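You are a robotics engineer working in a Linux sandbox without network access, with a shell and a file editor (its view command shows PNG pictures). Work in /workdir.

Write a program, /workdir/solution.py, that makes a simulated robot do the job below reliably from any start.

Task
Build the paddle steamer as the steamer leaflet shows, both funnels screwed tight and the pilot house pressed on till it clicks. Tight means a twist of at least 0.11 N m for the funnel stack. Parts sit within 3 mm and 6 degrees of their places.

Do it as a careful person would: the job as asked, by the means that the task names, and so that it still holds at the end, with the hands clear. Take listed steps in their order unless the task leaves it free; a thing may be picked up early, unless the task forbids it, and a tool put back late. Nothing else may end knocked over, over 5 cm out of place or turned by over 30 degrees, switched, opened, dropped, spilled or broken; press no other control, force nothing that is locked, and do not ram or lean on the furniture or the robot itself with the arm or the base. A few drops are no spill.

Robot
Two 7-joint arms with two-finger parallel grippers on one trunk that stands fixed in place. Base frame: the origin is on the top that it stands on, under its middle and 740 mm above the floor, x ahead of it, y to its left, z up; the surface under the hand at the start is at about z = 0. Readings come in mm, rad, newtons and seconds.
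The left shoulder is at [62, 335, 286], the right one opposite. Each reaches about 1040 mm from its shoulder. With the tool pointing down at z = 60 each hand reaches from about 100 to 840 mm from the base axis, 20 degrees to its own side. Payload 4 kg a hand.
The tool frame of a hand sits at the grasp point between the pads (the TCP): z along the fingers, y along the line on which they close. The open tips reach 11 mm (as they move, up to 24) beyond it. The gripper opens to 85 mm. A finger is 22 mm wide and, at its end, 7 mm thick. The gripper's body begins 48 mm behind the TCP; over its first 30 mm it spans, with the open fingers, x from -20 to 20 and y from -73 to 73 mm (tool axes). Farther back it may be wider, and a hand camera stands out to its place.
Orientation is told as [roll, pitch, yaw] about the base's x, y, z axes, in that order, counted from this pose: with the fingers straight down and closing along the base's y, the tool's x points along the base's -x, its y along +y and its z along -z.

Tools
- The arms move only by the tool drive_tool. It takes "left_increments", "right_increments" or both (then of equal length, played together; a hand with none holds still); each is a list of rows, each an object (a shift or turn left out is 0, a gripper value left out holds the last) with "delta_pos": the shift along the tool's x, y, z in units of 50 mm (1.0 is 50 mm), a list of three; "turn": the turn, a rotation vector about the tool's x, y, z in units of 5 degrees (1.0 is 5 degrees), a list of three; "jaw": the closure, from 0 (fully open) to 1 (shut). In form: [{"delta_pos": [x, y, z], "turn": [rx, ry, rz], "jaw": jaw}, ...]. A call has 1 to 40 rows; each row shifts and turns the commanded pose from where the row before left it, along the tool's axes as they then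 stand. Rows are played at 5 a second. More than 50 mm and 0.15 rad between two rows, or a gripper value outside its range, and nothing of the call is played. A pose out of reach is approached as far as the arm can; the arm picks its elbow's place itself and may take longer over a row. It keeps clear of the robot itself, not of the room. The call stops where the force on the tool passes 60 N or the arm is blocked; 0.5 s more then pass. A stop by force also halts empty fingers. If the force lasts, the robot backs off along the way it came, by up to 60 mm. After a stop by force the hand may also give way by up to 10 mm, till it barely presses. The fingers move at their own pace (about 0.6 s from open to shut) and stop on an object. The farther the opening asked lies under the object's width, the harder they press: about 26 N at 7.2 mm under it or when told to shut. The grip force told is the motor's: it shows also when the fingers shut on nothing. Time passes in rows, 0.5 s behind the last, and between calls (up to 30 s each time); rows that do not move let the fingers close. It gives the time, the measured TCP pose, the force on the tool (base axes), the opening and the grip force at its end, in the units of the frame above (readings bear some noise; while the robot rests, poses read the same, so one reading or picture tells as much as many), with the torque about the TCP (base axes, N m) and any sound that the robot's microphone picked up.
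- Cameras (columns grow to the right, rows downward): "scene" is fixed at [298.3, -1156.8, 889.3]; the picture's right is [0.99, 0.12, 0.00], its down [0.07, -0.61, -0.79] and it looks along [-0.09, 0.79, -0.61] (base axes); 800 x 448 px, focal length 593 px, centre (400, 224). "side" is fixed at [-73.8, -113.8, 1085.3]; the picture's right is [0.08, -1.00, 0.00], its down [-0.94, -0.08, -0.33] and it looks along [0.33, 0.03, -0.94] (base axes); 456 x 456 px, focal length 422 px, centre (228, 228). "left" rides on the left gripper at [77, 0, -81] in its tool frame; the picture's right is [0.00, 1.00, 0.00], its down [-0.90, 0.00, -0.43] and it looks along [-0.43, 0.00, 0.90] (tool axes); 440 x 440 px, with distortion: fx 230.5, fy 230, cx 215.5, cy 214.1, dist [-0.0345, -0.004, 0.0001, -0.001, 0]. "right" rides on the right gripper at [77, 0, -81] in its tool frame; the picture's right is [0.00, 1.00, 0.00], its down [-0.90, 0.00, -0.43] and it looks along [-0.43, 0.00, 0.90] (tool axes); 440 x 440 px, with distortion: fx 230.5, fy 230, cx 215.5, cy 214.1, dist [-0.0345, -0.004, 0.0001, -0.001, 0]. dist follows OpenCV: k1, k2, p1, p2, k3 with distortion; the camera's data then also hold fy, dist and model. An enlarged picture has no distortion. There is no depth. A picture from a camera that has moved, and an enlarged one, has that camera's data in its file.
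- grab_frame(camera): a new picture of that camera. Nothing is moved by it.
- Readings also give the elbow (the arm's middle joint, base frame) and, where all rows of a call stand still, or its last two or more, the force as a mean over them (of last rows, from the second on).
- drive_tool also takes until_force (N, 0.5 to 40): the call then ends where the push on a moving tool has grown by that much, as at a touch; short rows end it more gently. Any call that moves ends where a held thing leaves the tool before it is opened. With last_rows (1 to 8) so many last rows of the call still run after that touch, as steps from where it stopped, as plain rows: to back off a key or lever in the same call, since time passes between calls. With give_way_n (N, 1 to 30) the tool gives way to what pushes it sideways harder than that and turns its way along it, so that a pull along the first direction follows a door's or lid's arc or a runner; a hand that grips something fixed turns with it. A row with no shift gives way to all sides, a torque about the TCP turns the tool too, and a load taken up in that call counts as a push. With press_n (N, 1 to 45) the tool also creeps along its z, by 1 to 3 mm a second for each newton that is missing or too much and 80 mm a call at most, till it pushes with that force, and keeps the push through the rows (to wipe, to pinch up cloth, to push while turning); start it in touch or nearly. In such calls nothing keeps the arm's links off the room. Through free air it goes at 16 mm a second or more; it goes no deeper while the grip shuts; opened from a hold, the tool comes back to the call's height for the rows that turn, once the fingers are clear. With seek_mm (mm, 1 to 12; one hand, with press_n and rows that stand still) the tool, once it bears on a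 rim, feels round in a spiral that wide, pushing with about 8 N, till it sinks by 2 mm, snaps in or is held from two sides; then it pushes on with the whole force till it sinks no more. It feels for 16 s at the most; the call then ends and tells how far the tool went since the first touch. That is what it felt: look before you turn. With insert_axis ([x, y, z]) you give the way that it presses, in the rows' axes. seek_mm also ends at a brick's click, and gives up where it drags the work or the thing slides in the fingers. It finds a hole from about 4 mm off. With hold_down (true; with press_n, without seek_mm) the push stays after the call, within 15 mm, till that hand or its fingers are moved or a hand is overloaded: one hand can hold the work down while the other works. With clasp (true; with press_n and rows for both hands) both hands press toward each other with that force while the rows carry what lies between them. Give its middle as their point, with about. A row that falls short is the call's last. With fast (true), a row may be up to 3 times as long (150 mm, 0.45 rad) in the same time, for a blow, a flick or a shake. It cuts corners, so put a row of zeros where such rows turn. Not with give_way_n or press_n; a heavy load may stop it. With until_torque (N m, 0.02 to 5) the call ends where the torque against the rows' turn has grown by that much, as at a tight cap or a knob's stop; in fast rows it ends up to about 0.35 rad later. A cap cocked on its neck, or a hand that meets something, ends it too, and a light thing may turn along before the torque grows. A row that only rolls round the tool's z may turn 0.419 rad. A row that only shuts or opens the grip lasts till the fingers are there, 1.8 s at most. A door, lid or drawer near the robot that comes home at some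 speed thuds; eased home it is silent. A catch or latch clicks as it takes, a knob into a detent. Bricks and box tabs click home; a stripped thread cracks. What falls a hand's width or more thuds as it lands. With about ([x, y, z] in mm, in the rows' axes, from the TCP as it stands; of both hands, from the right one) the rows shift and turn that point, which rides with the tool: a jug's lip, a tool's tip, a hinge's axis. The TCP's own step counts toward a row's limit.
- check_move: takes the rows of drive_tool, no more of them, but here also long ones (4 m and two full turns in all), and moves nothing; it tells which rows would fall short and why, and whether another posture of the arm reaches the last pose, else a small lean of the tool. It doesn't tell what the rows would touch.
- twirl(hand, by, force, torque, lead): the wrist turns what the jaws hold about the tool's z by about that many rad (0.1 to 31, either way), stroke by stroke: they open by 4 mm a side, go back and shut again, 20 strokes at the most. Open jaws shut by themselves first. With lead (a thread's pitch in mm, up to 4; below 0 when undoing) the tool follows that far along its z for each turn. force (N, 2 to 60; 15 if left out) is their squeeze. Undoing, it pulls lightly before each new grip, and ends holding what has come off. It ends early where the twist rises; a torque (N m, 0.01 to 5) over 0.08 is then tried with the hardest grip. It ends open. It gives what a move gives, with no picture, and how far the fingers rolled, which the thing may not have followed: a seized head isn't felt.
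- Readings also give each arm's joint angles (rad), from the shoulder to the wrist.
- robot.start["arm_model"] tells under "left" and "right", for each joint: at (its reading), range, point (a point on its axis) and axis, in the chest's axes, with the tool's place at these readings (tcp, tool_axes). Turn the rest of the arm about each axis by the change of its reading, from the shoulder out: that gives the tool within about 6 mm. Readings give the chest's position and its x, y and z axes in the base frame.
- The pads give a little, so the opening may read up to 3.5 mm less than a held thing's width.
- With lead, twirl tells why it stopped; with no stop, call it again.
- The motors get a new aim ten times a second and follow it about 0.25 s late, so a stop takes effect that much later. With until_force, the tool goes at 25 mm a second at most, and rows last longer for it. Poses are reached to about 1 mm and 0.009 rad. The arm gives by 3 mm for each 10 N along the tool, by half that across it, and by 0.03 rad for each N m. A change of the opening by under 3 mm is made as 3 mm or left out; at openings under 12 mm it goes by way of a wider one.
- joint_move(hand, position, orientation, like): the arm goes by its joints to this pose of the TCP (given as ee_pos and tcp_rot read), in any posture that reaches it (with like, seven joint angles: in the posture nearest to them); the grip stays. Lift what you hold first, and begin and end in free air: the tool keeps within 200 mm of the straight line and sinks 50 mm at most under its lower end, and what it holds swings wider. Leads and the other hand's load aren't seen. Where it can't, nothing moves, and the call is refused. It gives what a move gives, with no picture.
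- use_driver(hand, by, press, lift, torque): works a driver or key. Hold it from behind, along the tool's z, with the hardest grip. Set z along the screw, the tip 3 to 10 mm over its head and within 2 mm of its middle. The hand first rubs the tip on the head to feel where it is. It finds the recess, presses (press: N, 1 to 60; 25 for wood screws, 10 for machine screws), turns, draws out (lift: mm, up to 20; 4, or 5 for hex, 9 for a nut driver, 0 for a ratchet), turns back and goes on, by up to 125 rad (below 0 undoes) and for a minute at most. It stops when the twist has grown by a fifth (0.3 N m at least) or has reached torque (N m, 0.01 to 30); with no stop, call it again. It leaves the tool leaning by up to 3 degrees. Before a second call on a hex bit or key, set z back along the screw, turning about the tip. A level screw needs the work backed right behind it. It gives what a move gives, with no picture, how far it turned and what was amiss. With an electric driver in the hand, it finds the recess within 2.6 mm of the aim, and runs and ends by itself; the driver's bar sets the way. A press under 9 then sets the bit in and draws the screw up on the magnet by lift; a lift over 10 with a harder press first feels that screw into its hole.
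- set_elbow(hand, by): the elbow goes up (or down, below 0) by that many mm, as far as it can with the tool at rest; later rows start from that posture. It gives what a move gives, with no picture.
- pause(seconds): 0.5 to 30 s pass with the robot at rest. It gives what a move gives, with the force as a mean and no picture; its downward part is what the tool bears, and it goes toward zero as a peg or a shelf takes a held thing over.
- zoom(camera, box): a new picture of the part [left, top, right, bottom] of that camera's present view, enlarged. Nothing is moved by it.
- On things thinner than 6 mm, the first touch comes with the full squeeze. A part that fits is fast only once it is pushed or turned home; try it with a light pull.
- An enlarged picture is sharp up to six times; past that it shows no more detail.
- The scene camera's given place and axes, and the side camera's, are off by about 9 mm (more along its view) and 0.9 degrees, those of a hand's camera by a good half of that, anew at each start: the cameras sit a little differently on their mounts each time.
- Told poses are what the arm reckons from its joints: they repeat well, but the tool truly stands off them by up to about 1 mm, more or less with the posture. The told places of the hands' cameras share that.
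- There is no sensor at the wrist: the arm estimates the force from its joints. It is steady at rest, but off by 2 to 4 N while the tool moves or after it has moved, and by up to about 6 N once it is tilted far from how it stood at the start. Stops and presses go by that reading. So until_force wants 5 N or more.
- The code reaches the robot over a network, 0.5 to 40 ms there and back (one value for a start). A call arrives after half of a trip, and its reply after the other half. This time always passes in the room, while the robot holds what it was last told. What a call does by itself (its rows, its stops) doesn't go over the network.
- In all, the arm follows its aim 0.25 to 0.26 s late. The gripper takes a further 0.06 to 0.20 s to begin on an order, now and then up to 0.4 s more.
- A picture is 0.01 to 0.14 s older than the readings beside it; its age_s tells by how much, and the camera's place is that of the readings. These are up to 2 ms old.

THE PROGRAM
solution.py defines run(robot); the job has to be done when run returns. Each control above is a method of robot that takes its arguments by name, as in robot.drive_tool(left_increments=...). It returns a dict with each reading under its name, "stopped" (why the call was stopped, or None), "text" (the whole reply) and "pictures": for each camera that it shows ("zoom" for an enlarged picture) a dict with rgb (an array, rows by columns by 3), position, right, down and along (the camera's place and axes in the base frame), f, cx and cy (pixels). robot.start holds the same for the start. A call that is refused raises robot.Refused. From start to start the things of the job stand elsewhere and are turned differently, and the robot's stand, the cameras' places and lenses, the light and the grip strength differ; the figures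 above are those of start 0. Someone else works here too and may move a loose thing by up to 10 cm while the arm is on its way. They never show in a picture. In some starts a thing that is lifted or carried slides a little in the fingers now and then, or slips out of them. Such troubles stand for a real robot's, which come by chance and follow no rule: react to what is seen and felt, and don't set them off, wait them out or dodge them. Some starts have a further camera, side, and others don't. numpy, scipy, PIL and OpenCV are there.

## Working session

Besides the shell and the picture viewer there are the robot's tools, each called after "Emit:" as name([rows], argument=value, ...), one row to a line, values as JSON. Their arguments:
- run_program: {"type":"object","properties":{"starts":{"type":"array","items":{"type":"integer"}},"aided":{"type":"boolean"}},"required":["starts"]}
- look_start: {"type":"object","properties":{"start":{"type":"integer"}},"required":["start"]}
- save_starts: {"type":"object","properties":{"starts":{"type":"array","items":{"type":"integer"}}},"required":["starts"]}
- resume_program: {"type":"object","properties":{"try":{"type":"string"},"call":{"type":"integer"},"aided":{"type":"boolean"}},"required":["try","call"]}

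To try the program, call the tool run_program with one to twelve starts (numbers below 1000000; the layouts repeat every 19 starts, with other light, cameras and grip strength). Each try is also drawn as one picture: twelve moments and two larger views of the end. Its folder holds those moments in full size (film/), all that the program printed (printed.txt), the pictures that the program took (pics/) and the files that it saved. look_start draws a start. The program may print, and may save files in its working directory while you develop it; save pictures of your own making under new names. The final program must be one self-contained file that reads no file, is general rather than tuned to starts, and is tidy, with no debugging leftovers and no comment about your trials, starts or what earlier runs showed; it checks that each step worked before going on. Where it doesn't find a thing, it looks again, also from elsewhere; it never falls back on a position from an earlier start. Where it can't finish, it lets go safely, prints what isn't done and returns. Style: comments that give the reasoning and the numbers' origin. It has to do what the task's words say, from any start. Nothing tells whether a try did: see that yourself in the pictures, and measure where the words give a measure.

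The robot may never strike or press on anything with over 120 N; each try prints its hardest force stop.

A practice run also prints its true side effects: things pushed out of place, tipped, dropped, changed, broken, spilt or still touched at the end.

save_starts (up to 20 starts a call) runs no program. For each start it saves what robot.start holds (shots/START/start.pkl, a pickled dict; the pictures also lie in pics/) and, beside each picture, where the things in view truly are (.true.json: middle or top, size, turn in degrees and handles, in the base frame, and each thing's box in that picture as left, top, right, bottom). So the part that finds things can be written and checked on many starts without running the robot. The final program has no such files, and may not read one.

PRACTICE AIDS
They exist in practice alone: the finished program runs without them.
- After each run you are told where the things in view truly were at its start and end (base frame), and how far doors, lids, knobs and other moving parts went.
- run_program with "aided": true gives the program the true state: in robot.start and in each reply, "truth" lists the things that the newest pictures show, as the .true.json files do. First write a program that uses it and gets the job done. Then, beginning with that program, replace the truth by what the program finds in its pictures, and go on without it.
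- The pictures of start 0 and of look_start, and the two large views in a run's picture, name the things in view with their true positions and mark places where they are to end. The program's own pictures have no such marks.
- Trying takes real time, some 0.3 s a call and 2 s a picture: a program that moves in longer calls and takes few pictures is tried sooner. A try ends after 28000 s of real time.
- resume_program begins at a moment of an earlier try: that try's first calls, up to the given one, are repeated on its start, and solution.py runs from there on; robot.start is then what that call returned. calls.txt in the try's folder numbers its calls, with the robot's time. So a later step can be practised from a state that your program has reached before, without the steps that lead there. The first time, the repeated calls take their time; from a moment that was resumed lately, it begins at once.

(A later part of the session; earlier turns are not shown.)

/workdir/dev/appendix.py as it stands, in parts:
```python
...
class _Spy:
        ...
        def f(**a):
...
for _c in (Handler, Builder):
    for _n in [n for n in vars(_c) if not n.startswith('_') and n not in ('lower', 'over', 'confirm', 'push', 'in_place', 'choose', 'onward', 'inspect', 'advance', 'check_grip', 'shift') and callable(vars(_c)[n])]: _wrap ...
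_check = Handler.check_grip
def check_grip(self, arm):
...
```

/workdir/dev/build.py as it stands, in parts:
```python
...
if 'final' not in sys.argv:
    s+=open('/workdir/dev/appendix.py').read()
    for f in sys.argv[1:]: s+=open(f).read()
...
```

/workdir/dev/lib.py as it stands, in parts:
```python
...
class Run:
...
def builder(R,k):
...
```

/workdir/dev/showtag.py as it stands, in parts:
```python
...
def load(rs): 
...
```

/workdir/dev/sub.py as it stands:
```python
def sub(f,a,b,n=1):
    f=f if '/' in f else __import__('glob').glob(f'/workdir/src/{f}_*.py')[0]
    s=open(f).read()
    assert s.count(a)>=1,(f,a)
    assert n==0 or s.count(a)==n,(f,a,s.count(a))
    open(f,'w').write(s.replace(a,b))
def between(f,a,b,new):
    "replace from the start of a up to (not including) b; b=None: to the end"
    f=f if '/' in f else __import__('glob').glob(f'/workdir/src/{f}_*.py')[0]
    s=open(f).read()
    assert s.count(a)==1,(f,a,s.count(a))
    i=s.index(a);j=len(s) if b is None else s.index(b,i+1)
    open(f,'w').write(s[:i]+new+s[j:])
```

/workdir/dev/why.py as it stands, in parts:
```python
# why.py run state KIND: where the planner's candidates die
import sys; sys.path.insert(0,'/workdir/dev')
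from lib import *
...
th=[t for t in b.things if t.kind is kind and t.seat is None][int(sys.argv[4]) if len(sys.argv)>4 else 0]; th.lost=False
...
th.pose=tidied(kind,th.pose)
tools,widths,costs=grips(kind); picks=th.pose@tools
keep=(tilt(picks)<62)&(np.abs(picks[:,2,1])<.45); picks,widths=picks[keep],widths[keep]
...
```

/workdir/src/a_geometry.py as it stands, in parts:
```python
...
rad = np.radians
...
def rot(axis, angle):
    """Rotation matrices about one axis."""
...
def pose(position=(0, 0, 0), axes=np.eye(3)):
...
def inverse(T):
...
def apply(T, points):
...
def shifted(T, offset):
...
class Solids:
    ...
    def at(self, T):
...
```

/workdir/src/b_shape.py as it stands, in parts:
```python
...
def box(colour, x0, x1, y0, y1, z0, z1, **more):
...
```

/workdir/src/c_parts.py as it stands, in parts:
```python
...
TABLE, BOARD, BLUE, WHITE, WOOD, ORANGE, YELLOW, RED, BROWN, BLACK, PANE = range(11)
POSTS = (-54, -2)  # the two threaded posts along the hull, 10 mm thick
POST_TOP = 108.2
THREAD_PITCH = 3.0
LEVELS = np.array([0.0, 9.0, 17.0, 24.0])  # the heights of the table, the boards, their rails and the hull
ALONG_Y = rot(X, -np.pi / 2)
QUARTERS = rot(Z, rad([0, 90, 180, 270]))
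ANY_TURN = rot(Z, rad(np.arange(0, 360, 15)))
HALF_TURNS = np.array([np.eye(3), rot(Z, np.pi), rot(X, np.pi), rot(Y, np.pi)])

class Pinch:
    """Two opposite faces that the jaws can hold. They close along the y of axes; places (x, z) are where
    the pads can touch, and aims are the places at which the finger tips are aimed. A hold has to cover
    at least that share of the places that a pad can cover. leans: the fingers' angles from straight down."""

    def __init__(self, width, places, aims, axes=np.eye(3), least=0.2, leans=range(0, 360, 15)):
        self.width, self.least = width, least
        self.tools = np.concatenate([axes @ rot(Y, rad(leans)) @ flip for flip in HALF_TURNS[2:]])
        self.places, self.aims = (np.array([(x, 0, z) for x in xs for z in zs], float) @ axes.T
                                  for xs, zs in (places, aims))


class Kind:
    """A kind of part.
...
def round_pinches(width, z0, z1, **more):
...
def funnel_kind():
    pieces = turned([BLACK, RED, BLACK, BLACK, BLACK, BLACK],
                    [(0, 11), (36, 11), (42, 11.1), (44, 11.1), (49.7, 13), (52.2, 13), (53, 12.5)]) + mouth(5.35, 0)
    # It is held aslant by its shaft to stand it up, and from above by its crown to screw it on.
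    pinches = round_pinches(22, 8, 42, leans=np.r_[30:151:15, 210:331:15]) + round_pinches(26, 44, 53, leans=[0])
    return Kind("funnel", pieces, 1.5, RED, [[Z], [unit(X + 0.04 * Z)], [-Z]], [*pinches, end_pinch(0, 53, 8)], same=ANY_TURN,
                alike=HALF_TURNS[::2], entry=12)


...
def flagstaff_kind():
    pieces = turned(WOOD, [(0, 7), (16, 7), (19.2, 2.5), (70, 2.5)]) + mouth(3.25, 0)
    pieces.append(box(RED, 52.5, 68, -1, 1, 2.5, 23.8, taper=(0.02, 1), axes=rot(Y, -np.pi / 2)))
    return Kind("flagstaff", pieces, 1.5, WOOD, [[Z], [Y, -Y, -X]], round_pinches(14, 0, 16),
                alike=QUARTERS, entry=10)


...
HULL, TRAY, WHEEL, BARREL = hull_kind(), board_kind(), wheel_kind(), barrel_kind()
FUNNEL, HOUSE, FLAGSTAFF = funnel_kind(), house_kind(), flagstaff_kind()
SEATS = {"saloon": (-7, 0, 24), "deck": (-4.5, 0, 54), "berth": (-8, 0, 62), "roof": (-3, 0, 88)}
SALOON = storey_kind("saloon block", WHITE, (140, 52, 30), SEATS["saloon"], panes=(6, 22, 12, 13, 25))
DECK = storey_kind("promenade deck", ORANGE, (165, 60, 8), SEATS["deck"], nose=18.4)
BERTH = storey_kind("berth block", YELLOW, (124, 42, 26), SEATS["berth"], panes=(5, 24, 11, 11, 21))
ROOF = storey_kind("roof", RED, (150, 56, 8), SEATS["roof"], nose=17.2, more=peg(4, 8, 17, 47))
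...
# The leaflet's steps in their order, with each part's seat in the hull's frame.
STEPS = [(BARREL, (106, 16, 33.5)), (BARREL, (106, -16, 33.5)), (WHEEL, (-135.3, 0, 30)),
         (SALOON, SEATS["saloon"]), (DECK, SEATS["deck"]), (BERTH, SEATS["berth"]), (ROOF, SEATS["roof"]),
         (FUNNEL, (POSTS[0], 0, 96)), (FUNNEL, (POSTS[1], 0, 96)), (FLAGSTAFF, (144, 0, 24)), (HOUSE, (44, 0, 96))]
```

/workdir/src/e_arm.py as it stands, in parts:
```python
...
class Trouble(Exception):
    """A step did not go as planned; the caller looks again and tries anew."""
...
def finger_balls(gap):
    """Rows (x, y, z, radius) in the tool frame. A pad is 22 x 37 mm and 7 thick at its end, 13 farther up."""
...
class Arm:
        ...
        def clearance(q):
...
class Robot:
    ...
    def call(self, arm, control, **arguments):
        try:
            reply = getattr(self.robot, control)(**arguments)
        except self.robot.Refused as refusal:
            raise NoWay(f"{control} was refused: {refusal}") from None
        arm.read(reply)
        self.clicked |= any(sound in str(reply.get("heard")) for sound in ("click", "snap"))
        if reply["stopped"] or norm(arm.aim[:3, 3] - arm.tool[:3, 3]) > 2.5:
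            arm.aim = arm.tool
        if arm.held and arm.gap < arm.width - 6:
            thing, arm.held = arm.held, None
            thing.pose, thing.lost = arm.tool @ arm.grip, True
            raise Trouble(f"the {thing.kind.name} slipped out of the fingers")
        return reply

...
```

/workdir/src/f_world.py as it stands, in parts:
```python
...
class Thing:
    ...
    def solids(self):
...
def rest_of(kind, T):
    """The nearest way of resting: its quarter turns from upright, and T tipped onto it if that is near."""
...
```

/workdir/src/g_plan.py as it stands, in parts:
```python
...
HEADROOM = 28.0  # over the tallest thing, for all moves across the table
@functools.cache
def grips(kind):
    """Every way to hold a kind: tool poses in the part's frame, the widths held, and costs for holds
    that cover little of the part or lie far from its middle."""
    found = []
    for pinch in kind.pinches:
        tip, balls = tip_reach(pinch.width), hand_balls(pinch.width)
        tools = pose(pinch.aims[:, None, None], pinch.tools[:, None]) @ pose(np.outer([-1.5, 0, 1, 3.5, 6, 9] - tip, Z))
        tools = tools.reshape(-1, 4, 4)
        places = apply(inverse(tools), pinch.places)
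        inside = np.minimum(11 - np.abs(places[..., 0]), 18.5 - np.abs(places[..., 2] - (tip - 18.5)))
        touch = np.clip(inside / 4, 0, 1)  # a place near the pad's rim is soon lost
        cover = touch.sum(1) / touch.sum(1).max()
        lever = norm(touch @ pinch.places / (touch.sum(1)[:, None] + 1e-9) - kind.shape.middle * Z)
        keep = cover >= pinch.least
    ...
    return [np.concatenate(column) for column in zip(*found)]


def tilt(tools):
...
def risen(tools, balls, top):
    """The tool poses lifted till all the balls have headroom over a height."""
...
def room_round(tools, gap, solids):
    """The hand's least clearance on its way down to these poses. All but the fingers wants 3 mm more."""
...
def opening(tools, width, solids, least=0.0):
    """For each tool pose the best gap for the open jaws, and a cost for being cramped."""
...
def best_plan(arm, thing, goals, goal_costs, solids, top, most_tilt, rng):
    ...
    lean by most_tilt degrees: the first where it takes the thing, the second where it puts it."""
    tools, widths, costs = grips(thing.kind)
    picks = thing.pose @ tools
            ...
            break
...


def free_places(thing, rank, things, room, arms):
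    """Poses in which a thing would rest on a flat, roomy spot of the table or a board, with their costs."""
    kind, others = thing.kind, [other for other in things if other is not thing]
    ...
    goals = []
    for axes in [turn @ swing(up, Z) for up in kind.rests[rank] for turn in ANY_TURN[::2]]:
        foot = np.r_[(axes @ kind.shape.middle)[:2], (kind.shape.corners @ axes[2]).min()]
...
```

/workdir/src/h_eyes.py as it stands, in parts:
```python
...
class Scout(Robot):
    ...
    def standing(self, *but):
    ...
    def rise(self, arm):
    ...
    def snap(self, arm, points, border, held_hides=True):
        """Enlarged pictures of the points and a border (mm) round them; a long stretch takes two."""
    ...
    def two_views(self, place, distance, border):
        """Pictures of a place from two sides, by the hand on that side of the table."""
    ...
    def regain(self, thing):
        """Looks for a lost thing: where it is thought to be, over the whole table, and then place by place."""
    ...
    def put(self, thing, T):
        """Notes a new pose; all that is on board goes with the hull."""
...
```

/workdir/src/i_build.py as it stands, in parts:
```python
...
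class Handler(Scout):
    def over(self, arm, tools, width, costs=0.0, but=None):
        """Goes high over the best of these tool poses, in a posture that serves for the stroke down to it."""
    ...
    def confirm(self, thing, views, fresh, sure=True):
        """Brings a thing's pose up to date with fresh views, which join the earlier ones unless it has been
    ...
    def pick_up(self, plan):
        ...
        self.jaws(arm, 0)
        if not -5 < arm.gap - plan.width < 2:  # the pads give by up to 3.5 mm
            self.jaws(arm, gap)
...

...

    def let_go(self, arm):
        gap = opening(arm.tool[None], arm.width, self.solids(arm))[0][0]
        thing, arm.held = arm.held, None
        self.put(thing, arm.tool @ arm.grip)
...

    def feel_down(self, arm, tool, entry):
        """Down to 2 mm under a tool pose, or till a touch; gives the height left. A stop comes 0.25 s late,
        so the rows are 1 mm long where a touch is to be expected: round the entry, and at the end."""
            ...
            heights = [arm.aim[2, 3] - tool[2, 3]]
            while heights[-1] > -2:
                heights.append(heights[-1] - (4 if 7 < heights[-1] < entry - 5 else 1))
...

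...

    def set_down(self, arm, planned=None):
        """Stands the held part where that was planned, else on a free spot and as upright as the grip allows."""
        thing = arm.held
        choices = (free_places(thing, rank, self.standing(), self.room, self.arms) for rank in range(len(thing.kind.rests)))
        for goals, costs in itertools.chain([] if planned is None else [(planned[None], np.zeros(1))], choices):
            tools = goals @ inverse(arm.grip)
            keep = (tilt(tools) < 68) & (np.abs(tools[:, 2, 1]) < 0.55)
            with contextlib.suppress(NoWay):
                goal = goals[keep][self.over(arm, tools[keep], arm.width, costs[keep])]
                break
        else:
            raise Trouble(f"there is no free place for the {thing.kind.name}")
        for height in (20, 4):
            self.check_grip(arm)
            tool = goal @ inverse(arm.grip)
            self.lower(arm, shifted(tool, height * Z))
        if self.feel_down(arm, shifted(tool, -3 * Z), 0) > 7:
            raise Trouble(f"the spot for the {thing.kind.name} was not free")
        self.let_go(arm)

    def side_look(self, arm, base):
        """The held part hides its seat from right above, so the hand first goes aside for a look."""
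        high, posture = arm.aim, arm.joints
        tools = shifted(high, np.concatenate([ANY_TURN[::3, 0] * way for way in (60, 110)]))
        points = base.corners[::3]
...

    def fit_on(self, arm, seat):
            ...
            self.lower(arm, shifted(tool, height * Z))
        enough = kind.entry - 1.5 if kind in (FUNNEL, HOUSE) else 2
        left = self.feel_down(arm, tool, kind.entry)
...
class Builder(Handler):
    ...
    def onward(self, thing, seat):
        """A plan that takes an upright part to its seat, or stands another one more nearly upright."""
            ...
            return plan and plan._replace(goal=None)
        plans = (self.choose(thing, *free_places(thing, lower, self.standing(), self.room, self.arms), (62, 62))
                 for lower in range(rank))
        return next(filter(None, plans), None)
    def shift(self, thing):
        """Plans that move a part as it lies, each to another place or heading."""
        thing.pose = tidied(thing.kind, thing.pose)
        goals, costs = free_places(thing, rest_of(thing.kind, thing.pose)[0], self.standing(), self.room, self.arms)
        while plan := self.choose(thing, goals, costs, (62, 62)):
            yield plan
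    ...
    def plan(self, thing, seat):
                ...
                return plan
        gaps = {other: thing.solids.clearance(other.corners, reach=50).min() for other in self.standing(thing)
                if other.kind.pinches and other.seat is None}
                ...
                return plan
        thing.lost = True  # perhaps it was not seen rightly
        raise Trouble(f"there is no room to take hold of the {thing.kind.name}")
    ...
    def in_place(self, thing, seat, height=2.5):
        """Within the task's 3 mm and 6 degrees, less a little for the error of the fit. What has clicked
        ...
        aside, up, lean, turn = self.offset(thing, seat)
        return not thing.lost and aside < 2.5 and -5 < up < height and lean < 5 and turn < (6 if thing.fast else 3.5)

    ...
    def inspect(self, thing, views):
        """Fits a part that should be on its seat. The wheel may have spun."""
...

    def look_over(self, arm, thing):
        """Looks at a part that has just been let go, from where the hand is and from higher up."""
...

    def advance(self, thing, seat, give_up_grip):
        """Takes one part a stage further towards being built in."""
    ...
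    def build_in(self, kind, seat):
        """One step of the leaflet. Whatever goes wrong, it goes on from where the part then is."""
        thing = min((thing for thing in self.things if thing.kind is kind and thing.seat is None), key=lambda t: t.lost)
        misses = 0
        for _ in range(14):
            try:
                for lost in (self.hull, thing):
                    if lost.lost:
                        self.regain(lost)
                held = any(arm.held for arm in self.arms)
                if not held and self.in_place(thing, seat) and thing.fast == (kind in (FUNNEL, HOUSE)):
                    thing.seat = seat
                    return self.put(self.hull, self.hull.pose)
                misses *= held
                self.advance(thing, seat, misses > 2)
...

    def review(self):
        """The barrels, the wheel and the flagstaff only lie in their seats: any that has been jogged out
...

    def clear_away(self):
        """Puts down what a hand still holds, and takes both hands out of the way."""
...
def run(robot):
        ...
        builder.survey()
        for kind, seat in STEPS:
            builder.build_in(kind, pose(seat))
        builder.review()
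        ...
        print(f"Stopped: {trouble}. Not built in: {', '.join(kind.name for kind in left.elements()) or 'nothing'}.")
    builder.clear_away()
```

```bash
cd /workdir && cat > /tmp/p2.py <<'EOF'
import sys; sys.path.insert(0,'/workdir/dev')
from sub import *
# parts
sub('c','''    at least that share of the places that a pad can cover. leans: the fingers' angles from straight down."""

    def __init__(self, width, places, aims, axes=np.eye(3), least=0.2, leans=range(0, 360, 15)):
        self.width, self.least = width, least
''','''    at least that share of the places that a pad can cover. leans: the fingers' angles from straight down.
    lying: it serves only for a part that lies."""

    def __init__(self, width, places, aims, axes=np.eye(3), least=0.2, leans=range(0, 360, 15), lying=False):
        self.width, self.least, self.lying = width, least, lying
''')
sub('c','''HALF_TURNS = np.array(''','''ASLANT = np.r_[30:151:15, 210:331:15]
HALF_TURNS = np.array(''')
sub('c','leans=np.r_[30:151:15, 210:331:15])','leans=ASLANT)')
sub('c','''    pieces.append(box(RED, 52.5, 68, -1, 1, 2.5, 23.8, taper=(0.02, 1), axes=rot(Y, -np.pi / 2)))
    return Kind("flagstaff", pieces, 1.5, WOOD, [[Z], [Y, -Y, -X]], round_pinches(14, 0, 16),
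                alike=QUARTERS, entry=10)
''','''    pieces.append(box(RED, 52.5, 68, -1, 1, 2.5, FLAG_TIP, taper=(0.02, 1), axes=rot(Y, -np.pi / 2)))
    # The flag passes between the fingers only edge on. To stand it up, it is held by its thin staff instead,
    # with one corner of the pads, as the other corner has to clear the table in the end.
    pinches = [round_pinches(14, 0, 16)[k] for k in (0, 1, 11)]
    pinches += [Pinch(5, ([0], np.arange(22, 50)), ([-3.5, 0, 3.5], [27, 33]), axes, 0.1, ASLANT, lying=True)
                for axes in ANY_TURN[:12]]
    return Kind("flagstaff", pieces, 1.5, WOOD, [[Z], [Y, -Y, -X]], pinches, alike=ANY_TURN[::2], entry=10)
''')
sub('c','THREAD_PITCH = 3.0\n','THREAD_PITCH = 3.0\nFLAG_TIP = 23.8  # from the staff\'s axis\n')
between('c','STEPS = [',None,'''STEPS = [(kind, pose(seat)) for kind, seat in (
    (BARREL, (106, 16, 33.5)), (BARREL, (106, -16, 33.5)), (WHEEL, (-135.3, 0, 30)),
    (SALOON, SEATS["saloon"]), (DECK, SEATS["deck"]), (BERTH, SEATS["berth"]), (ROOF, SEATS["roof"]),
    (FUNNEL, (POSTS[0], 0, 96)), (FUNNEL, (POSTS[1], 0, 96)), (FLAGSTAFF, (144, 0, 24)), (HOUSE, (44, 0, 96)))]
''')
# planning
sub('g','def grips(kind):','def grips(kind, lying):')
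sub('g','    for pinch in kind.pinches:\n','    for pinch in (pinch for pinch in kind.pinches if lying or not pinch.lying):\n')
sub('g','grips(thing.kind)','grips(thing.kind, rest_of(thing.kind, thing.pose)[0] > 0)')
sub('g','''def free_places(thing, rank, things, room, arms):
    """Poses in which a thing would rest on a flat, roomy spot of the table or a board, with their costs."""''','''def free_places(thing, ups, things, room, arms):
    """Poses in which a thing would rest, with one of these directions up, on a flat and roomy spot of the
    table or a board; and their costs."""''')
sub('g','for up in kind.rests[rank] for','for up in ups for')
sub('e','arm.gap < arm.width - 6:','arm.gap < max(arm.width - 6, 1):')
# handling
sub('i','if not -5 < arm.gap - plan.width < 2:','if not max(plan.width - 5, 1) < arm.gap < plan.width + 2:')
sub('i','''    def let_go(self, arm):
        gap = opening(arm.tool[None], arm.width, self.solids(arm))[0][0]
''','''    def let_go(self, arm, width):
        gap = opening(arm.tool[None], width, self.solids(arm))[0][0]
''')
sub('i','            self.let_go(arm)\n        return','            self.let_go(arm, arm.width)\n        return')
between('i','    def set_down(self, arm, planned=None):','    def side_look(','''    def set_down(self, arm, planned=None):
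        """Stands the held part where that was planned, else on a free spot: as upright as the grip allows,
        or just as it hangs. If it has slid up between the fingers, their tips touch down first."""
        thing = arm.held
        choices = (free_places(thing, ups, self.standing(), self.room, self.arms)
                   for ups in (*thing.kind.rests, [-arm.grip[2, :3]]))
        for goals, costs in itertools.chain([] if planned is None else [(planned[None], np.zeros(1))], choices):
            floors, tools = apply(goals, thing.kind.shape.corners)[..., 2].min(1), goals @ inverse(arm.grip)
            raised = risen(tools, finger_balls(arm.width), floors + 1 - HEADROOM)
            keep = (tilt(tools) < 68) & (np.abs(tools[:, 2, 1]) < 0.55) & (raised[:, 2, 3] < tools[:, 2, 3] + 9)
            costs = costs + self.rng.uniform(0, 1, len(costs))  # a second try is to take another spot
            with contextlib.suppress(NoWay):
                goal = goals[keep][self.over(arm, raised[keep], arm.width, costs[keep])]
                break
        else:
            raise Trouble(f"there is no free place for the {thing.kind.name}")
        for height in (25, 11):
            self.check_grip(arm)
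            tool = goal @ inverse(arm.grip)
            self.lower(arm, shifted(tool, height * Z))
        self.feel_down(arm, shifted(tool, -3 * Z), 0)
        self.let_go(arm, 2 * FLAG_TIP if thing.kind is FLAGSTAFF else arm.width)

''')
sub('i','Down to 2 mm under a tool pose','Down to 4 mm under a tool pose')
sub('i','while heights[-1] > -2:','while heights[-1] > -4:')
sub('i','kind.entry - 1.5 if kind in (FUNNEL, HOUSE) else 2','kind.entry - 1.5 if kind is FUNNEL else 2')
sub('i','''free_places(thing, lower, self.standing(), self.room, self.arms), (62, 62))
                 for lower in range(rank))''','''free_places(thing, ups, self.standing(), self.room, self.arms), (62, 62))
                 for ups in kind.rests[:rank])''')
sub('i','''        goals, costs = free_places(thing, rest_of(thing.kind, thing.pose)[0], self.standing(), self.room, self.arms)
''','''        ups = thing.kind.rests[rest_of(thing.kind, thing.pose)[0]]
        goals, costs = free_places(thing, ups, self.standing(), self.room, self.arms)
''')
between('i','        gaps = {other: thing.solids','        thing.lost = True  # perhaps','''        ends = thing.solids + thing.kind.shape.solids.at(self.hull.pose @ seat)
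        gaps = {other: ends.clearance(other.corners, reach=50).min() for other in self.standing(thing)
                if other.kind.pinches and (other.seat is None or other.kind is FLAGSTAFF)}
        for other in sorted(gaps, key=gaps.get):
            for plan in self.shift(other) if gaps[other] < 50 else ():
                other.seat = None
                return plan
''')
sub('i','(6 if thing.fast else 3.5)','(6 if thing.fast else 4.5)')
between('i','    def look_over(self, arm, thing):','    def advance(','''    def examine(self, parts, views=()):
        """Fits the steamer, which may have been moved, and these parts on it."""
        def look():
            return self.two_views(np.mean([part.middle for part in parts], 0), 230, max(60, 20 + parts[0].kind.shape.radius))

        views = views or look()
        try:
            self.confirm(self.hull, [], views)
        except Trouble:
            self.regain(self.hull)
            views = look()
        for part in parts:
            self.inspect(part, views)

    def look_over(self, arm, thing):
        """Looks at a part that has just been let go, from where the hand is and from higher up."""
        views = self.snap(arm, thing.corners, 8)
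        self.rise(arm)
        self.examine([thing], views + self.snap(arm, thing.corners, 8) + self.snap(arm, self.hull.corners, 8))

''')
sub('i','''        """One step of the leaflet. Whatever goes wrong, it goes on from where the part then is."""''','''        """One step of the leaflet. Whatever goes wrong, it goes on from where the part then is.
        Tells whether anything had to be looked for."""''')
sub('i','''        misses = 0
        for _ in range(14):''','''        misses, sought = 0, False
        for _ in range(14):''')
sub('i','''                    if lost.lost:
                        self.regain(lost)''','''                    if lost.lost:
                        sought = True
                        self.regain(lost)''')
sub('i','''                    return self.put(self.hull, self.hull.pose)''','''                    self.put(self.hull, self.hull.pose)
                    return sought''')
between('i','    def review(self):','    def clear_away(','''    def steps_left(self):
        return [(kind, seat) for kind, seat in STEPS if not any(part.seat is seat for part in self.things)]

    def review(self):
        """The barrels, the wheel and the flagstaff only lie in their seats, and may have been jogged out."""
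        for kinds in ((WHEEL,), (BARREL, FLAGSTAFF)):
            if parts := [thing for thing in self.things if thing.kind in kinds and thing.seat is not None]:
                self.examine(parts)
            for part in parts:
                if not self.in_place(part, part.seat):
                    part.seat = None

    def build(self):
        """Always takes the first step that is still open. The steamer is looked over at the end, and
        whenever a part may have fallen on it."""
        for _ in range(len(STEPS) + 6):
            if self.build_in(*self.steps_left()[0]) or not self.steps_left():
                self.review()
            if not self.steps_left():
                return
        raise Trouble("parts keep coming out of their seats")

''')
between('i','        for kind, seat in STEPS:\n            builder.build_in','    builder.clear_away()','''        builder.build()
    except Trouble as trouble:
        print(f"Stopped: {trouble}. Not built in: {', '.join(kind.name for kind, _ in builder.steps_left())}.")
''')
sub('/workdir/dev/appendix.py',"'check_grip', 'shift')","'check_grip', 'shift', 'steps_left', 'build', 'examine')")
sub('/workdir/dev/why.py','grips(kind)','grips(kind,rest_of(kind,th.pose)[0]>0)')
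EOF
python3 /tmp/p2.py; cat dev/t5.py; cat dev/build.py; grep -h "# pick_up" -A14 runs/021_start57/log.txt | grep -E "drive . 1 " | head -12 | cut -c1-140
```

```text
exec(open('/workdir/dev/lib.py').read())
W=pickle.load(open('dev/worlds.pkl','rb'));rng=np.random.default_rng(0)
def truth_pose(t,K):
    R=rot(Z,rad(t['yaw']))
    if t['tilt']>20 and K is not WHEEL: R=R@rot(Y,rad(t['tilt']))
    return pose(np.array(t['centre'])-R@K.shape.middle,R)
for r in RUNS:
    if len(sys.argv)>1 and r[-2:] not in sys.argv[1:]: continue
    n=int(r[-2:]);st=pickle.load(open(f'/workdir/shots/{n%19}/start.pkl','rb'));arms=[Arm(st,h) for h in ('left','right')]
    for a in arms: a.joints=PARKED.copy();a.tool=a.forward(a.joints)[2]
    room=TRUNK+Solids(*[x[2:] for x in W[r][0]]);KS=list(KINDS.values());things=[];found=[(KS[i],T) for i,T in W[r][1]]
    for t in pickle.load(open(r+'/truth.pkl','rb')):
        K=KINDS.get(t['name'])
        if K is None: continue
        th=Thing(K,truth_pose(t,K))
        if t['tilt']>20:
            c=[T for k,T in found if k is K and norm(Thing(k,T).middle-t['centre'])<8]
            if c: th=Thing(K,c[0]);th.pose=shifted(th.pose,t['centre']-th.middle)
        th.pose=tidied(K,th.pose);things.append(th)
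    class Fake: start=st;Refused=KeyError
    B=Builder(Fake);B.arms=arms;B.room=room;B.things=things
    B.hull=hull=[t for t in things if t.kind is HULL][0];row=[];t0=time.time()
    for K,seat in STEPS:
        th=[t for t in things if t.kind is K and t.seat is None][0]
        for k in range(4):
            S=room+solids_of(t for t in things if t is not th)
            try: p=B.plan(th,pose(seat))
            except Trouble as e: row.append(K.name[:4]+':FAIL');th.lost=False;break
            direct=p.goal is None
            g=opening((th.pose@p.tool)[None],p.width,S)[0][0];m=(g-p.width)/2;a,b=tilt(th.pose@p.tool),tilt(p.tool) if direct else tilt(p.goal@p.tool)
            if p.cost>(8 if direct else 14) or m<5 or not direct and rest_of(K,p.goal)[0]==rest_of(K,th.pose)[0]: row.append(f"{K.name[:4]}:{p.arm.name[0]}{'' if direct else '*%d'%rest_of(K,p.goal)[0]} {p.cost:.1f} m{m:.0f} {a:.0f}")
            if direct: break
            th.pose=tidied(K,p.goal)
        th.seat=pose(seat);th.pose=tidied(K,hull.pose@th.seat)
    print(n%19,' | '.join(row),f'{time.time()-t0:.0f}s',flush=True)
import glob,sys
s=''.join(open(f).read().rstrip('\n')+'\n'+('\n' if not f.endswith('i_build.py') else '') for f in sorted(glob.glob('/workdir/src/*.py')))
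import re
s=re.sub(r'\n{4,}','\n\n\n',s)
if 'final' not in sys.argv:
    s+=open('/workdir/dev/appendix.py').read()
    for f in sys.argv[1:]: s+=open(f).read()
compile(s,'solution.py','exec');open('/workdir/solution.py','w').write(s);print(len(s.splitlines()),'lines')
  75  163.3    > drive l 1  [286.7 252.  161.5] tilt17 gap84.8/0 F[ 1.3 -0.8 -1.9] M[ 0.11  0.3  -0.24] err[-0.48 -0.02  0.09]  | 
 109  210.2    > drive l 1  [217.6 -79.9 158.1] tilt15 gap85.0/0 F[ 2.4 -0.1 -2. ] M[-0.08  0.54 -0.04] err[ 0.  -0.3  0.4]  | 
 141  247.8    > drive l 1  [211.2 -79.6 161.9] tilt8 gap84.8/0 F[1.6 0.1 0.6] M[ 0.18  0.21 -0.1 ] err[ 0.   -0.3  -0.26]  | 
 174  288.6    > drive l 1  [208.6 -44.  158.6] tilt0 gap84.8/0 F[ 1.1  0.  -0.3] M[ 0.    0.29 -0.16] err[ 0.7   1.58 -0.48]  | 
 206  330.6    > drive l 1  [450.2 -23.3 162.7] tilt14 gap85.0/0 F[ 0.9  1.2 -0.3] M[-0.23  0.36 -0.12] err[-0.04  0.94  0.01]  | 
 250  379.6    > drive l 1  [301.  -47.6 155.5] tilt44 gap85.0/0 F[ 0.9  1.4 -2.7] M[-0.07 -0.11 -0.57] err[ 0.61 -0.59 -0.79]  | 
 336  465.8    > drive r 1  [320.3 -43.1 158. ] tilt30 gap85.0/0 F[ 0.4  0.  -0.3] M[-0.12  0.22 -0.05] err[ 0.    0.5  -0.19]  | 
 378  511.3    > drive r 1  [313.3 -45.2 153.2] tilt15 gap85.0/0 F[ 3.5 -0.8  0.4] M[0.1  0.5  0.16] err[-0.4  -0.7  -0.59]  | 
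 402  555.6    > drive r 1  [ 441.3 -218.2  157.1] tilt60 gap84.8/0 F[ 2.3 -2.3  2.9] M[-0.56 -0.39  0.52] err[0.1  0.7  0.14]  | 
 438  603.0   > drive r 1  [ 441.9 -199.7   64.5] tilt0 gap25.6/32 F[ 3.3 -1.3  0.6] M[0.3  0.52 0.3 ] err[ 0.83 -0.18  0.38]  | 
 495  779.4    > drive r 1  [368.1 -37.5 196.4] tilt0 gap85.0/0 F[ 0.1 -0.7  1. ] M[0.23 0.07 0.07] err[ 0.2 -0.4 -0.4]  | 
 563  992.9    > drive l 1  [317.6 -44.1 195.6] tilt0 gap85.0/0 F[1.9 1.7 0.7] M[-0.4   0.23 -0.13] err[ 0.   0.2 -0.5]  | 
```

```bash
cd /workdir && sed -i 's/B.plan(th,pose(seat))/B.plan(th,seat)/; s/th.seat=pose(seat)/th.seat=seat/; s/            direct=p.goal is None/            direct=p.goal is None\n            if p.thing is not th: row.append("move "+p.thing.kind.name);p.thing.pose=p.goal;continue/' dev/t5.py && cat >> dev/t5.py <<'EOF'
    row=[]
    for K,seat in STEPS[:3]:
        th=next(t for t in things if t.seat is seat); th.seat=None
        goals,costs=free_places(th,K.rests[0],things,room,arms); th.pose=goals[costs.argmin()]
        p=B.onward(th,seat); f=next(t for t in things if t.kind is FLAGSTAFF)
        if p is None: f.lost=True; p2=B.onward(th,seat); f.lost=False
        row.append(f"{K.name[:4]} {p.cost:.1f} tilt{tilt(p.tool):.0f}" if p else f"{K.name[:4]} none; without flag {p2 and round(p2.cost,1)}")
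        th.seat=seat; th.pose=hull.pose@seat
    print('   again:',' | '.join(row),flush=True)
EOF
ls -d runs/00[89]_* | sed 's/.*start//' | tr '\n' ' '; export OMP_NUM_THREADS=1 OPENBLAS_NUM_THREADS=1
(python3 dev/t5.py 38 39 40 41 42 43 44 45 46 47 > /tmp/a1.txt 2>&1 &  python3 dev/t5.py 48 49 50 51 52 53 54 55 56 > /tmp/a2.txt 2>&1; wait); cat /tmp/a1.txt /tmp/a2.txt | cut -c1-260
```

```text
38 39 40 41 42 43 44 45 46 47 48 49 50 51 52 53 54 55 56 0 salo:l 9.6 m8 45 | bert:r 8.7 m8 30 | funn:l 8.1 m8 0 8s
   again: barr none; without flag 7.7 | barr none; without flag 6.7 | padd 6.7 tilt0
1 padd:l*0 9.1 m4 30 | salo:l 8.6 m8 15 | bert:l 11.0 m8 30 | funn:r*1 7.7 m8 15 | funn:l 8.5 m8 0 8s
   again: barr none; without flag 7.2 | barr none; without flag 7.9 | padd 7.2 tilt0
2 salo:l 8.7 m8 30 | funn:l 8.0 m8 0 7s
   again: barr none; without flag 6.5 | barr none; without flag 7.6 | padd 8.8 tilt15
3 salo:r 10.7 m8 0 | bert:r 8.8 m8 30 | funn:r*1 6.6 m8 3 | flag:l 10.6 m8 15 8s
   again: barr none; without flag 8.3 | barr none; without flag 8.0 | padd 6.7 tilt0
4 funn:l*1 6.1 m8 3 8s
   again: barr none; without flag 6.2 | barr none; without flag 7.9 | padd 8.6 tilt0
5 salo:l 9.6 m8 30 | funn:r*0 7.6 m8 30 | pilo:r*1 6.5 m8 3 17s
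   again: barr none; without flag 8.3 | barr none; without flag 7.2 | padd 6.7 tilt0
6 salo:r 9.6 m8 15 | funn:r*1 6.4 m8 14 | flag:l*0 10.4 m8 15 10s
   again: barr none; without flag 6.9 | barr none; without flag 8.5 | padd 6.7 tilt0
7 barr:l 8.1 m8 30 | barr:l 9.8 m8 30 | padd:l*0 7.6 m4 16 | salo:l 8.6 m8 15 | funn:r*1 6.9 m8 21 | funn:r*0 7.8 m8 30 | funn:l 8.2 m8 0 12s
   again: barr none; without flag 7.3 | barr none; without flag None | padd 6.3 tilt0
8 salo:r 8.8 m8 15 6s
   again: barr none; without flag 8.5 | barr none; without flag 7.1 | padd 6.9 tilt0
9 funn:l*1 8.6 m8 3 | flag:FAIL 11s
   again: barr none; without flag 7.1 | barr none; without flag 8.1 | padd 7.2 tilt0
10 padd:l 9.6 m8 30 | salo:l 8.1 m8 30 | funn:r*1 6.2 m8 19 12s
   again: barr none; without flag 7.4 | barr none; without flag 7.8 | padd none; without flag None
11 padd:l*0 5.8 m8 16 | padd:l 9.6 m8 30 | bert:r 11.4 m8 45 | funn:r*1 5.9 m8 11 | funn:r*0 7.7 m8 30 14s
   again: barr none; without flag 7.3 | barr none; without flag 6.5 | padd none; without flag None
12 padd:l*0 6.7 m4 0 | salo:r 8.7 m8 0 | funn:r*0 8.0 m8 30 | flag:l*0 9.4 m8 15 | flag:l 9.3 m8 15 14s
   again: barr none; without flag 7.1 | barr none; without flag 8.1 | padd 7.4 tilt15
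13 bert:r 9.0 m8 30 | roof:r 6.7 m4 0 | funn:r*1 7.7 m8 3 8s
   again: barr none; without flag 7.5 | barr none; without flag 7.1 | padd none; without flag None
14 salo:r 8.4 m8 0 | bert:l 9.8 m8 15 | funn:r*1 6.7 m8 19 | funn:r*1 8.2 m8 15 10s
   again: barr none; without flag 6.4 | barr none; without flag 7.8 | padd 7.9 tilt0
15 salo:l 8.7 m8 30 6s
   again: barr none; without flag 6.2 | barr none; without flag 7.6 | padd 6.6 tilt0
16 funn:r*1 5.6 m8 1 8s
   again: barr none; without flag 6.4 | barr none; without flag 7.7 | padd 6.5 tilt0
17 barr:r*0 15.0 m8 46 | salo:r 8.3 m8 15 | funn:r*1 6.3 m8 3 | funn:r*1 7.4 m6 2 11s
   again: barr none; without flag 6.7 | barr none; without flag 7.8 | padd 6.6 tilt0
18 barr:l*1 6.7 m8 0 | padd:l 9.8 m8 30 9s
   again: barr none; without flag 6.9 | barr none; without flag 6.9 | padd 11.1 tilt15
```

```bash
cd /workdir && python3 dev/why.py 021_start61 4 FLAGSTAFF | sed 's/.*flagstaff/flagstaff/'; python3 dev/why.py 021_start67 1 FLAGSTAFF | sed 's/.*flagstaff/flagstaff/'; python3 dev/why.py 021_start66 0 FLAGSTAFF | cut -c1-1200; python3 -c "
import pickle,glob
for n in (47,48):
    print([t for t in pickle.load(open(glob.glob(f'runs/00[89]_start{n}')[0]+'/truth.pkl','rb')) if 'flagst' in t['name'] or 'fitt' in t['name']])"
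```

```text
flagstaff [ 310.1 -321.6   11. ] tilt 84.2 yaw 18.0 ; 
left 680 posture 458 high 680 room 0 best room 0.6 posture&high 458 best room then -0.0 all 0 tilts []
right 680 posture 416 high 680 room 0 best room 0.6 posture&high 416 best room then 0.4 all 0 tilts []
flagstaff [ 492.  -253.7   10.6] tilt 71.4 yaw 149.0 ; 
left 480 posture 216 high 401 room 0 best room 0.6 posture&high 216 best room then 0.6 all 0 tilts []
right 480 posture 180 high 401 room 0 best room 0.6 posture&high 180 best room then 0.6 all 0 tilts []
hull [324.8 144.1  54.3] tilt 0.1 yaw -148.0 ; saloon block [177.6 511.   23.3] tilt 0.1 yaw 17.0 ; promenade deck [313.9 463.   20.9] tilt 0.9 yaw -82.0 ; berth block [ 186.3 -126.7   22.2] tilt 0.0 yaw 2.0 ; roof [ 308.  -125.2   26.4] tilt 0.2 yaw 104.0 ; paddle wheel [398.3 538.4  33.1] tilt 0.1 yaw 143.0 ; board [ 325.3 -165.1    9. ] tilt 0.0 yaw -90.0 ; board [318.9 466.3   9. ] tilt 0.0 yaw 98.0 ; pilot house [ 410.  -331.5   14. ] tilt 85.9 yaw 89.0 ; funnel [ 385.2 -156.4   20.7] tilt 87.7 yaw -99.0 ; funnel [ 266.8 -351.6   11.5] tilt 87.7 yaw 130.0 ; barrel [372.  355.7  24. ] tilt 0.1 yaw 30.0 ; flagstaff [253.8   6.1   5.4] tilt 94.8 yaw 169.0 ; 
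left 580 posture 370 high 580 room 23 best room 3.6 posture&high 370 best room then 3.6 all 23 tilts [ 0. 10. 20. 30. 40.]
right 580 posture 452 high 580 room 23 best room 3.6 posture&high 452 best room then 3.6 all 20 tilts [ 0. 10. 20.]
[{'name': 'toy flagstaff', 'centre': [254.0, 6.0, 5.0], 'size': [31.0, 14.0, 70.0], 'yaw': 168.0, 'tilt': 95, 'foot_top_z': [-7.0, 16.0]}, {'name': 'fittings board', 'centre': [325.0, -165.0, 9.0], 'size': [260.0, 280.0, 17.0], 'yaw': -90.0, 'tilt': 0, 'foot_top_z': [0.0, 17.0]}]
[{'name': 'toy flagstaff', 'centre': [491.0, -260.0, 17.0], 'size': [31.0, 14.0, 70.0], 'yaw': 100.0, 'tilt': 67, 'foot_top_z': [-8.0, 42.0]}, {'name': 'fittings board', 'centre': [316.0, -278.0, 9.0], 'size': [260.0, 280.0, 17.0], 'yaw': -89.0, 'tilt': 0, 'foot_top_z': [0.0, 17.0]}]
```

```bash
cd /workdir && cat > /tmp/p3.py <<'EOF'
import sys; sys.path.insert(0,'/workdir/dev')
from sub import *
sub('c','''    pinches += [Pinch(5, ([0], np.arange(22, 50)), ([-3.5, 0, 3.5], [27, 33]), axes, 0.1, ASLANT, lying=True)
                for axes in ANY_TURN[:12]]
''','''    pinches += [Pinch(5, ([0], np.arange(22, 50)), ([1, 3], [26, 32]), axes, 0.06, (45, 55, 70, 90), lying=True)
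                for axes in rot(Z, rad(np.arange(0, 360, 6)))]
''')
sub('c','ASLANT = np.r_[30:151:15, 210:331:15]\n','')
sub('c','leans=ASLANT)','leans=np.r_[30:151:15, 210:331:15])')
EOF
python3 /tmp/p3.py; export OMP_NUM_THREADS=1 OPENBLAS_NUM_THREADS=1; cat dev/refind.py; grep -n "find FLAG" runs/021_start67/log.txt | cut -c1-200;  python3 dev/why.py 021_start61 4 FLAGSTAFF | sed 's/.*flagstaff/flagstaff/'; python3 dev/why.py 021_start67 1 FLAGSTAFF | sed 's/.*flagstaff/flagstaff/'; python3 dev/why.py 021_start66 0 FLAGSTAFF | sed 's/.*flagstaff/flagstaff/'; python3 dev/t5.py 47 48
```

```text
# refind.py run event...: repeat logged finds with the present code
import sys; sys.path.insert(0,'/workdir/dev')
from lib import *
def find_args(R,k):
    e=R.E[k]
    for h,(c,b) in e['cal'].items(): R.arms[h].camera_error,R.arms[h].balance=c,b
    return KS[e['find']],[R.view(i) for i in e['views']],[Thing(KS[n],P) for n,P in e['known']],Solids(*[np.array(x,float) for x in e['room']])
def tell(kind,s): return 'None' if not s.merit else f"{Thing(kind,s.pose).middle.round()} tilt{degrees_between(s.pose[:3,2],Z):.0f} merit {s.merit:.2f}"
if __name__=='__main__':
  for a in sys.argv[1:]:
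    if 'start' in a: R=Run(a); continue
    args=find_args(R,int(a)); t=time.time(); old=R.E[int(a)]['out']
    print(a,args[0].name,'was',None if old is None else Thing(args[0],old).middle.round(),'now',tell(args[0],find(*args,np.random.default_rng(int(os.environ.get('SEED',0))))),f'{time.time()-t:.0f}s',flush=True)
499:  58   90.7 e549 find FLAGSTAFF [ 492.  -253.7   10.6] [ 456.2 -252.6    7.3] zyz[  0.8  71.4 168.8] merit=1.07
1562: 526  955.2   e1509 find FLAGSTAFF [ 492.2 -260.2    7.8] [ 457.  -252.8    7.8] zyz[ 1.8 90.  90. ] merit=0.82
1668: 531  972.6   e1612 find FLAGSTAFF [ 489.8 -260.2   18.7] [ 457.  -252.1    6.3] zyz[ 0.6 69.3 89.8] merit=1.00
1759: 536  987.5   e1693 find FLAGSTAFF [ 489.8 -260.2    7.5] [ 454.5 -253.1    7.4] zyz[ 2.2 90.  90. ] merit=0.81
1863: 540 1001.8   e1795 find FLAGSTAFF [ 492.2 -256.3   14. ] [ 457.4 -251.8    6.2] zyz[  0.9  66.4 143.5] merit=1.16
1976: 545 1016.3   e1898 find FLAGSTAFF [ 490.5 -256.4   16. ] [ 455.9 -251.1    7.5] zyz[-8.7 90.   0. ] merit=0.82
2014: 549 1033.6   e1934 find FLAGSTAFF [ 492.6 -253.8   12.4] [ 457.2 -251.9    6.2] zyz[  0.7  67.  163.8] merit=1.24
2087: 553 1042.0   e1998 find FLAGSTAFF None
2140: 574 1070.0   e2042 find FLAGSTAFF [ 489.  -260.    20.7] [ 457.2 -252.4    5.9] zyz[ 1.5 64.5 91.7] merit=1.12
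2257: 578 1083.0   e2150 find FLAGSTAFF [ 491.5 -256.6   15.4] [ 456.9 -251.4    7. ] zyz[-8.4 90.   0. ] merit=0.82
2361: 582 1101.2   e2252 find FLAGSTAFF [ 489.5 -259.9   19.6] [ 456.8 -251.9    6.9] zyz[ 0.6 68.7 90.1] merit=1.03
2438: 587 1115.9   e2319 find FLAGSTAFF [ 490.7 -259.7   17.5] [ 457.2 -252.3    6.7] zyz[  0.8  67.5 109.3] merit=1.22
2484: 591 1129.1   e2356 find FLAGSTAFF [ 490.1 -259.3   16.5] [ 456.2 -251.9    6.8] zyz[  0.5  68.5 113.7] merit=1.19
2569: 595 1138.2   e2432 find FLAGSTAFF [ 490.5 -259.7   17.8] [ 457.2 -252.1    6.6] zyz[  0.9  67.5 105.8] merit=1.19
2681: 599 1151.3   e2535 find FLAGSTAFF [ 490.7 -256.5   15.5] [ 456.1 -251.3    7. ] zyz[-8.5 90.   0. ] merit=0.82
2757: 603 1169.4   e2609 find FLAGSTAFF [ 492.1 -256.1   13.4] [ 457.1 -251.8    6.3] zyz[  0.6  67.2 146.4] merit=1.16
2863: 608 1183.1   e2705 find FLAGSTAFF [ 490.3 -256.    16. ] [ 455.7 -250.8    7.6] zyz[-8.6 90.   0. ] merit=0.82
2953: 612 1201.1   e2793 find FLAGSTAFF [ 489.8 -260.    18.8] [ 457.  -251.9    6.4] zyz[ 0.6 69.1 89.9] merit=1.00
3023: 617 1216.2   e2853 find FLAGSTAFF None
3071: 637 1243.8   e2893 find FLAGSTAFF [ 492.7 -252.8   13.7] [ 457.5 -252.4    6. ] zyz[  0.9  64.3 173.5] merit=1.15
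3185: 641 1255.1   e2998 find FLAGSTAFF [ 490.4 -260.2    7.4] [ 455.2 -252.9    7.4] zyz[ 1.8 90.  90. ] merit=0.84
3292: 646 1274.3   e3102 find FLAGSTAFF [ 490.1 -260.    19.6] [ 457.3 -252.     7.2] zyz[ 0.8 69.2 89.9] merit=0.99
flagstaff [ 310.1 -321.6   11. ] tilt 84.2 yaw 18.0 ; 
left 810 posture 688 high 810 room 0 best room 1.0 posture&high 688 best room then -0.1 all 0 tilts []
right 810 posture 408 high 810 room 0 best room 1.0 posture&high 408 best room then 1.0 all 0 tilts []
flagstaff [ 492.  -253.7   10.6] tilt 71.4 yaw 149.0 ; 
left 480 posture 216 high 401 room 0 best room 0.6 posture&high 216 best room then 0.6 all 0 tilts []
right 480 posture 180 high 401 room 0 best room 0.6 posture&high 180 best room then 0.6 all 0 tilts []
flagstaff [253.8   6.1   5.4] tilt 94.8 yaw 169.0 ; 
left 810 posture 410 high 810 room 22 best room 4.2 posture&high 410 best room then 4.2 all 18 tilts [ 0. 10. 20.]
right 810 posture 613 high 810 room 22 best room 4.2 posture&high 613 best room then 4.2 all 22 tilts [ 0. 10. 20. 30. 40.]
9 funn:l*1 8.6 m8 3 | flag:FAIL 11s
   again: barr none; without flag 7.2 | barr none; without flag 7.8 | padd 7.2 tilt0
10 padd:l 9.6 m8 30 | salo:l 8.1 m8 30 | funn:r*1 6.2 m8 19 9s
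   again: barr none; without flag 7.4 | barr none; without flag 7.7 | padd none; without flag None
```

```bash
cd /workdir && export OMP_NUM_THREADS=1 OPENBLAS_NUM_THREADS=1; sed -i 's/WOOD, \[\[Z\], \[Y, -Y, -X\]\]/WOOD, [[Z], [Y, -Y, X, -X]]/' src/c_parts.py; cat > /tmp/t.py <<'EOF'
import sys; sys.path.insert(0,'/workdir/dev')
from lib import *
for name,k in (('021_start66',0),('021_start61',4),('021_start67',1)):
    R=Run(name); b=builder(R,k); th=[t for t in b.things if t.kind is FLAGSTAFF][0]; th.lost=False
    for a in b.arms: a.held=None
    if k==1: th.pose=R.E[2319]['out']
    print(name,th.pose[:3,3].round(1),Rotation.from_matrix(th.pose[:3,:3]).as_euler('ZYZ',degrees=True).round(1))
    axis=apply(th.pose,np.outer([0,8,16,26,36,50,70],Z)); print(' z',axis[:,2].round(1),'room',b.room.clearance(axis).round(1))
    for t in b.standing(th):
        c=t.solids.clearance(axis)
        if c.min()<30: print(' ',t.kind.name,c.round(1),apply(inverse(t.pose),axis[[0,-1]]).round(1).tolist())
    tools,w,c=grips(FLAGSTAFF,True); picks=th.pose@tools; keep=(tilt(picks)<62)&(np.abs(picks[:,2,1])<.45)
    sol=b.solids(b.arms[1],th); room=np.array([min(room_round(p[None],ww,sol)[0],room_round(p[None],ww+4,sol)[0]) for p,ww in zip(picks[keep],w[keep])])
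    for L in np.unique(tilt(tools[keep]).round()):
        m=tilt(tools[keep]).round()==L; g=m&(room>1.5); print(f'  L{L:.0f} n{m.sum()} best room {room[m].max():.1f} best cost {c[keep][g].min(initial=99):.1f}',end=';')
    t=time.time(); p=b.onward(th,STEPS[9][1]); print('\n plan',p and (p.cost,p.width,tilt(p.tool),tilt(th.pose@p.tool)),time.time()-t)
EOF
python3 /tmp/t.py
```

```text
021_start66 [238.9 -26.5   8.5] [79.  94.8 90.9]
 z [8.5 7.8 7.2 6.3 5.5 4.3 2.6] room [8.5 7.8 7.2 6.3 5.5 4.3 2.6]
  hull [40.  40.  40.  40.  40.  29.8 13. ] [[162.7, 99.6, 8.0], [115.4, 48.4, 2.3]]
  board [ 8.6 16.4 24.2 34.  40.  40.  40. ] [[-138.6, -86.6, 8.5], [-207.0, -73.3, 2.6]]
  barrel [40.  40.  40.  40.  40.  40.  29.2] [[56.7, 83.6, -25.5], [9.4, 32.4, -31.2]]
  L45 n324 best room -4.3 best cost 99.0;  L55 n252 best room 2.0 best cost 3.5;  L70 n126 best room 2.5 best cost 3.1;  L90 n108 best room 4.2 best cost 0.6;
 plan (np.float64(16.098502264311467), np.int64(5), np.float64(54.99999999999999), np.float64(39.81509766896088)) 0.4161243438720703
021_start61 [ 328.9 -352.     7.5] [108.1  84.2 -90.6]
 z [ 7.5  8.4  9.2 10.2 11.2 12.6 14.7] room [ 7.5  8.4  9.2 10.2 11.2 12.6 14.7]
  board [28.6 21.1 13.7  4.5  2.2  3.6  5.7] [[158.6, 1.1, 7.5], [93.4, -23.6, 14.7]]
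  L45 n324 best room -1.2 best cost 99.0;  L55 n252 best room -0.8 best cost 99.0;  L70 n126 best room -0.1 best cost 99.0;  L90 n108 best room 1.0 best cost 99.0;
 plan None 0.5094339847564697
021_start67 [ 457.2 -252.3    6.7] [  0.8  67.5 109.3]
 z [ 6.7  9.7 12.8 16.6 20.4 25.8 33.4] room [ 6.7  9.7 12.8 16.6 20.4 15.8  2.8]
  board [ 1.   8.4 16.2 26.2 36.1 40.  40. ] [[-23.2, 141.0, 6.7], [-23.0, 205.7, 33.4]]
  L45 n360 best room -22.4 best cost 99.0;  L55 n280 best room -2.1 best cost 99.0;  L70 n140 best room 6.0 best cost 0.5;  L90 n120 best room 6.0 best cost 0.5;
 plan None 0.4443168640136719
```

```bash
cd /workdir && export OMP_NUM_THREADS=1 OPENBLAS_NUM_THREADS=1; cat > /tmp/p3.py <<'EOF'
import sys; sys.path.insert(0,'/workdir/dev')
from sub import *
between('c','    # The flag passes between','    return Kind("flagstaff"','''    # Upright, the flag passes between the fingers only edge on. Lying, it is moved by its foot or its staff,
    # and stood up by one corner of the pads on the staff, as the other corner has to clear the table in the end.
    pinches = [round_pinches(14, 0, 16)[k] for k in (0, 1, 11)]
    for axes in rot(Z, rad(np.arange(0, 360, 6))):
        pinches += [Pinch(5, ([0], np.arange(22, 50)), ([1, 3], [26, 32]), axes, 0.06, (45, 55, 70, 90), lying=True),
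                    Pinch(14, ([0], np.arange(17)), ([0], [3, 9]), axes, 0.45, (75, 90, 105), lying=True)]
''')
EOF
python3 /tmp/p3.py; sed -i 's/p=b.onward(th,STEPS\[9\]\[1\])/p=b.plan(th,STEPS[9][1])/' /tmp/t.py; python3 /tmp/t.py | grep -E "plan|L45|Err|Trou"; python3 dev/refind.py 021_start67 549 1612 1795 2042 2252 2893
```

```text
  L45 n324 best room -4.3 best cost 99.0;  L55 n252 best room 2.0 best cost 3.5;  L70 n126 best room 2.5 best cost 3.1;  L75 n108 best room 0.5 best cost 99.0;  L90 n216 best room 4.2 best cost 0.6;  L105 n108 best room 1.9 best cost 1.5;
 plan (np.float64(16.098502264311467), np.int64(5), np.float64(54.99999999999999), np.float64(39.81509766896088)) 0.4366621971130371
  L45 n324 best room -1.2 best cost 99.0;  L55 n252 best room -0.8 best cost 99.0;  L70 n126 best room -0.1 best cost 99.0;  L75 n108 best room 2.5 best cost 1.5;  L90 n216 best room 3.7 best cost 1.5;  L105 n108 best room 1.1 best cost 99.0;
 plan (np.float64(6.755392565231676), np.int64(14), np.float64(90.0), np.float64(5.863275190643225)) 1.9705028533935547
  L45 n360 best room -22.4 best cost 99.0;  L55 n280 best room -2.1 best cost 99.0;  L70 n140 best room 6.0 best cost 0.5;  L75 n120 best room -0.9 best cost 99.0;  L90 n240 best room 6.0 best cost 0.5;  L105 n120 best room -1.7 best cost 99.0;
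 plan (np.float64(7.999527831759295), np.int64(5), np.float64(89.99999999999999), np.float64(29.288923299246985)) 2.3490734100341797
549 flagstaff was [ 492. -254.   11.] now [ 491. -259.   16.] tilt67 merit 1.22 15s
1612 flagstaff was [ 490. -260.   19.] now [ 491. -259.   16.] tilt67 merit 1.31 6s
1795 flagstaff was [ 492. -256.   14.] now [ 491. -259.   16.] tilt67 merit 1.31 8s
2042 flagstaff was [ 489. -260.   21.] now [ 490. -260.   15.] tilt70 merit 1.20 15s
2252 flagstaff was [ 489. -260.   20.] now [ 490. -259.   17.] tilt67 merit 1.32 6s
2893 flagstaff was [ 493. -253.   14.] now [ 490. -260.   16.] tilt69 merit 1.21 14s
```

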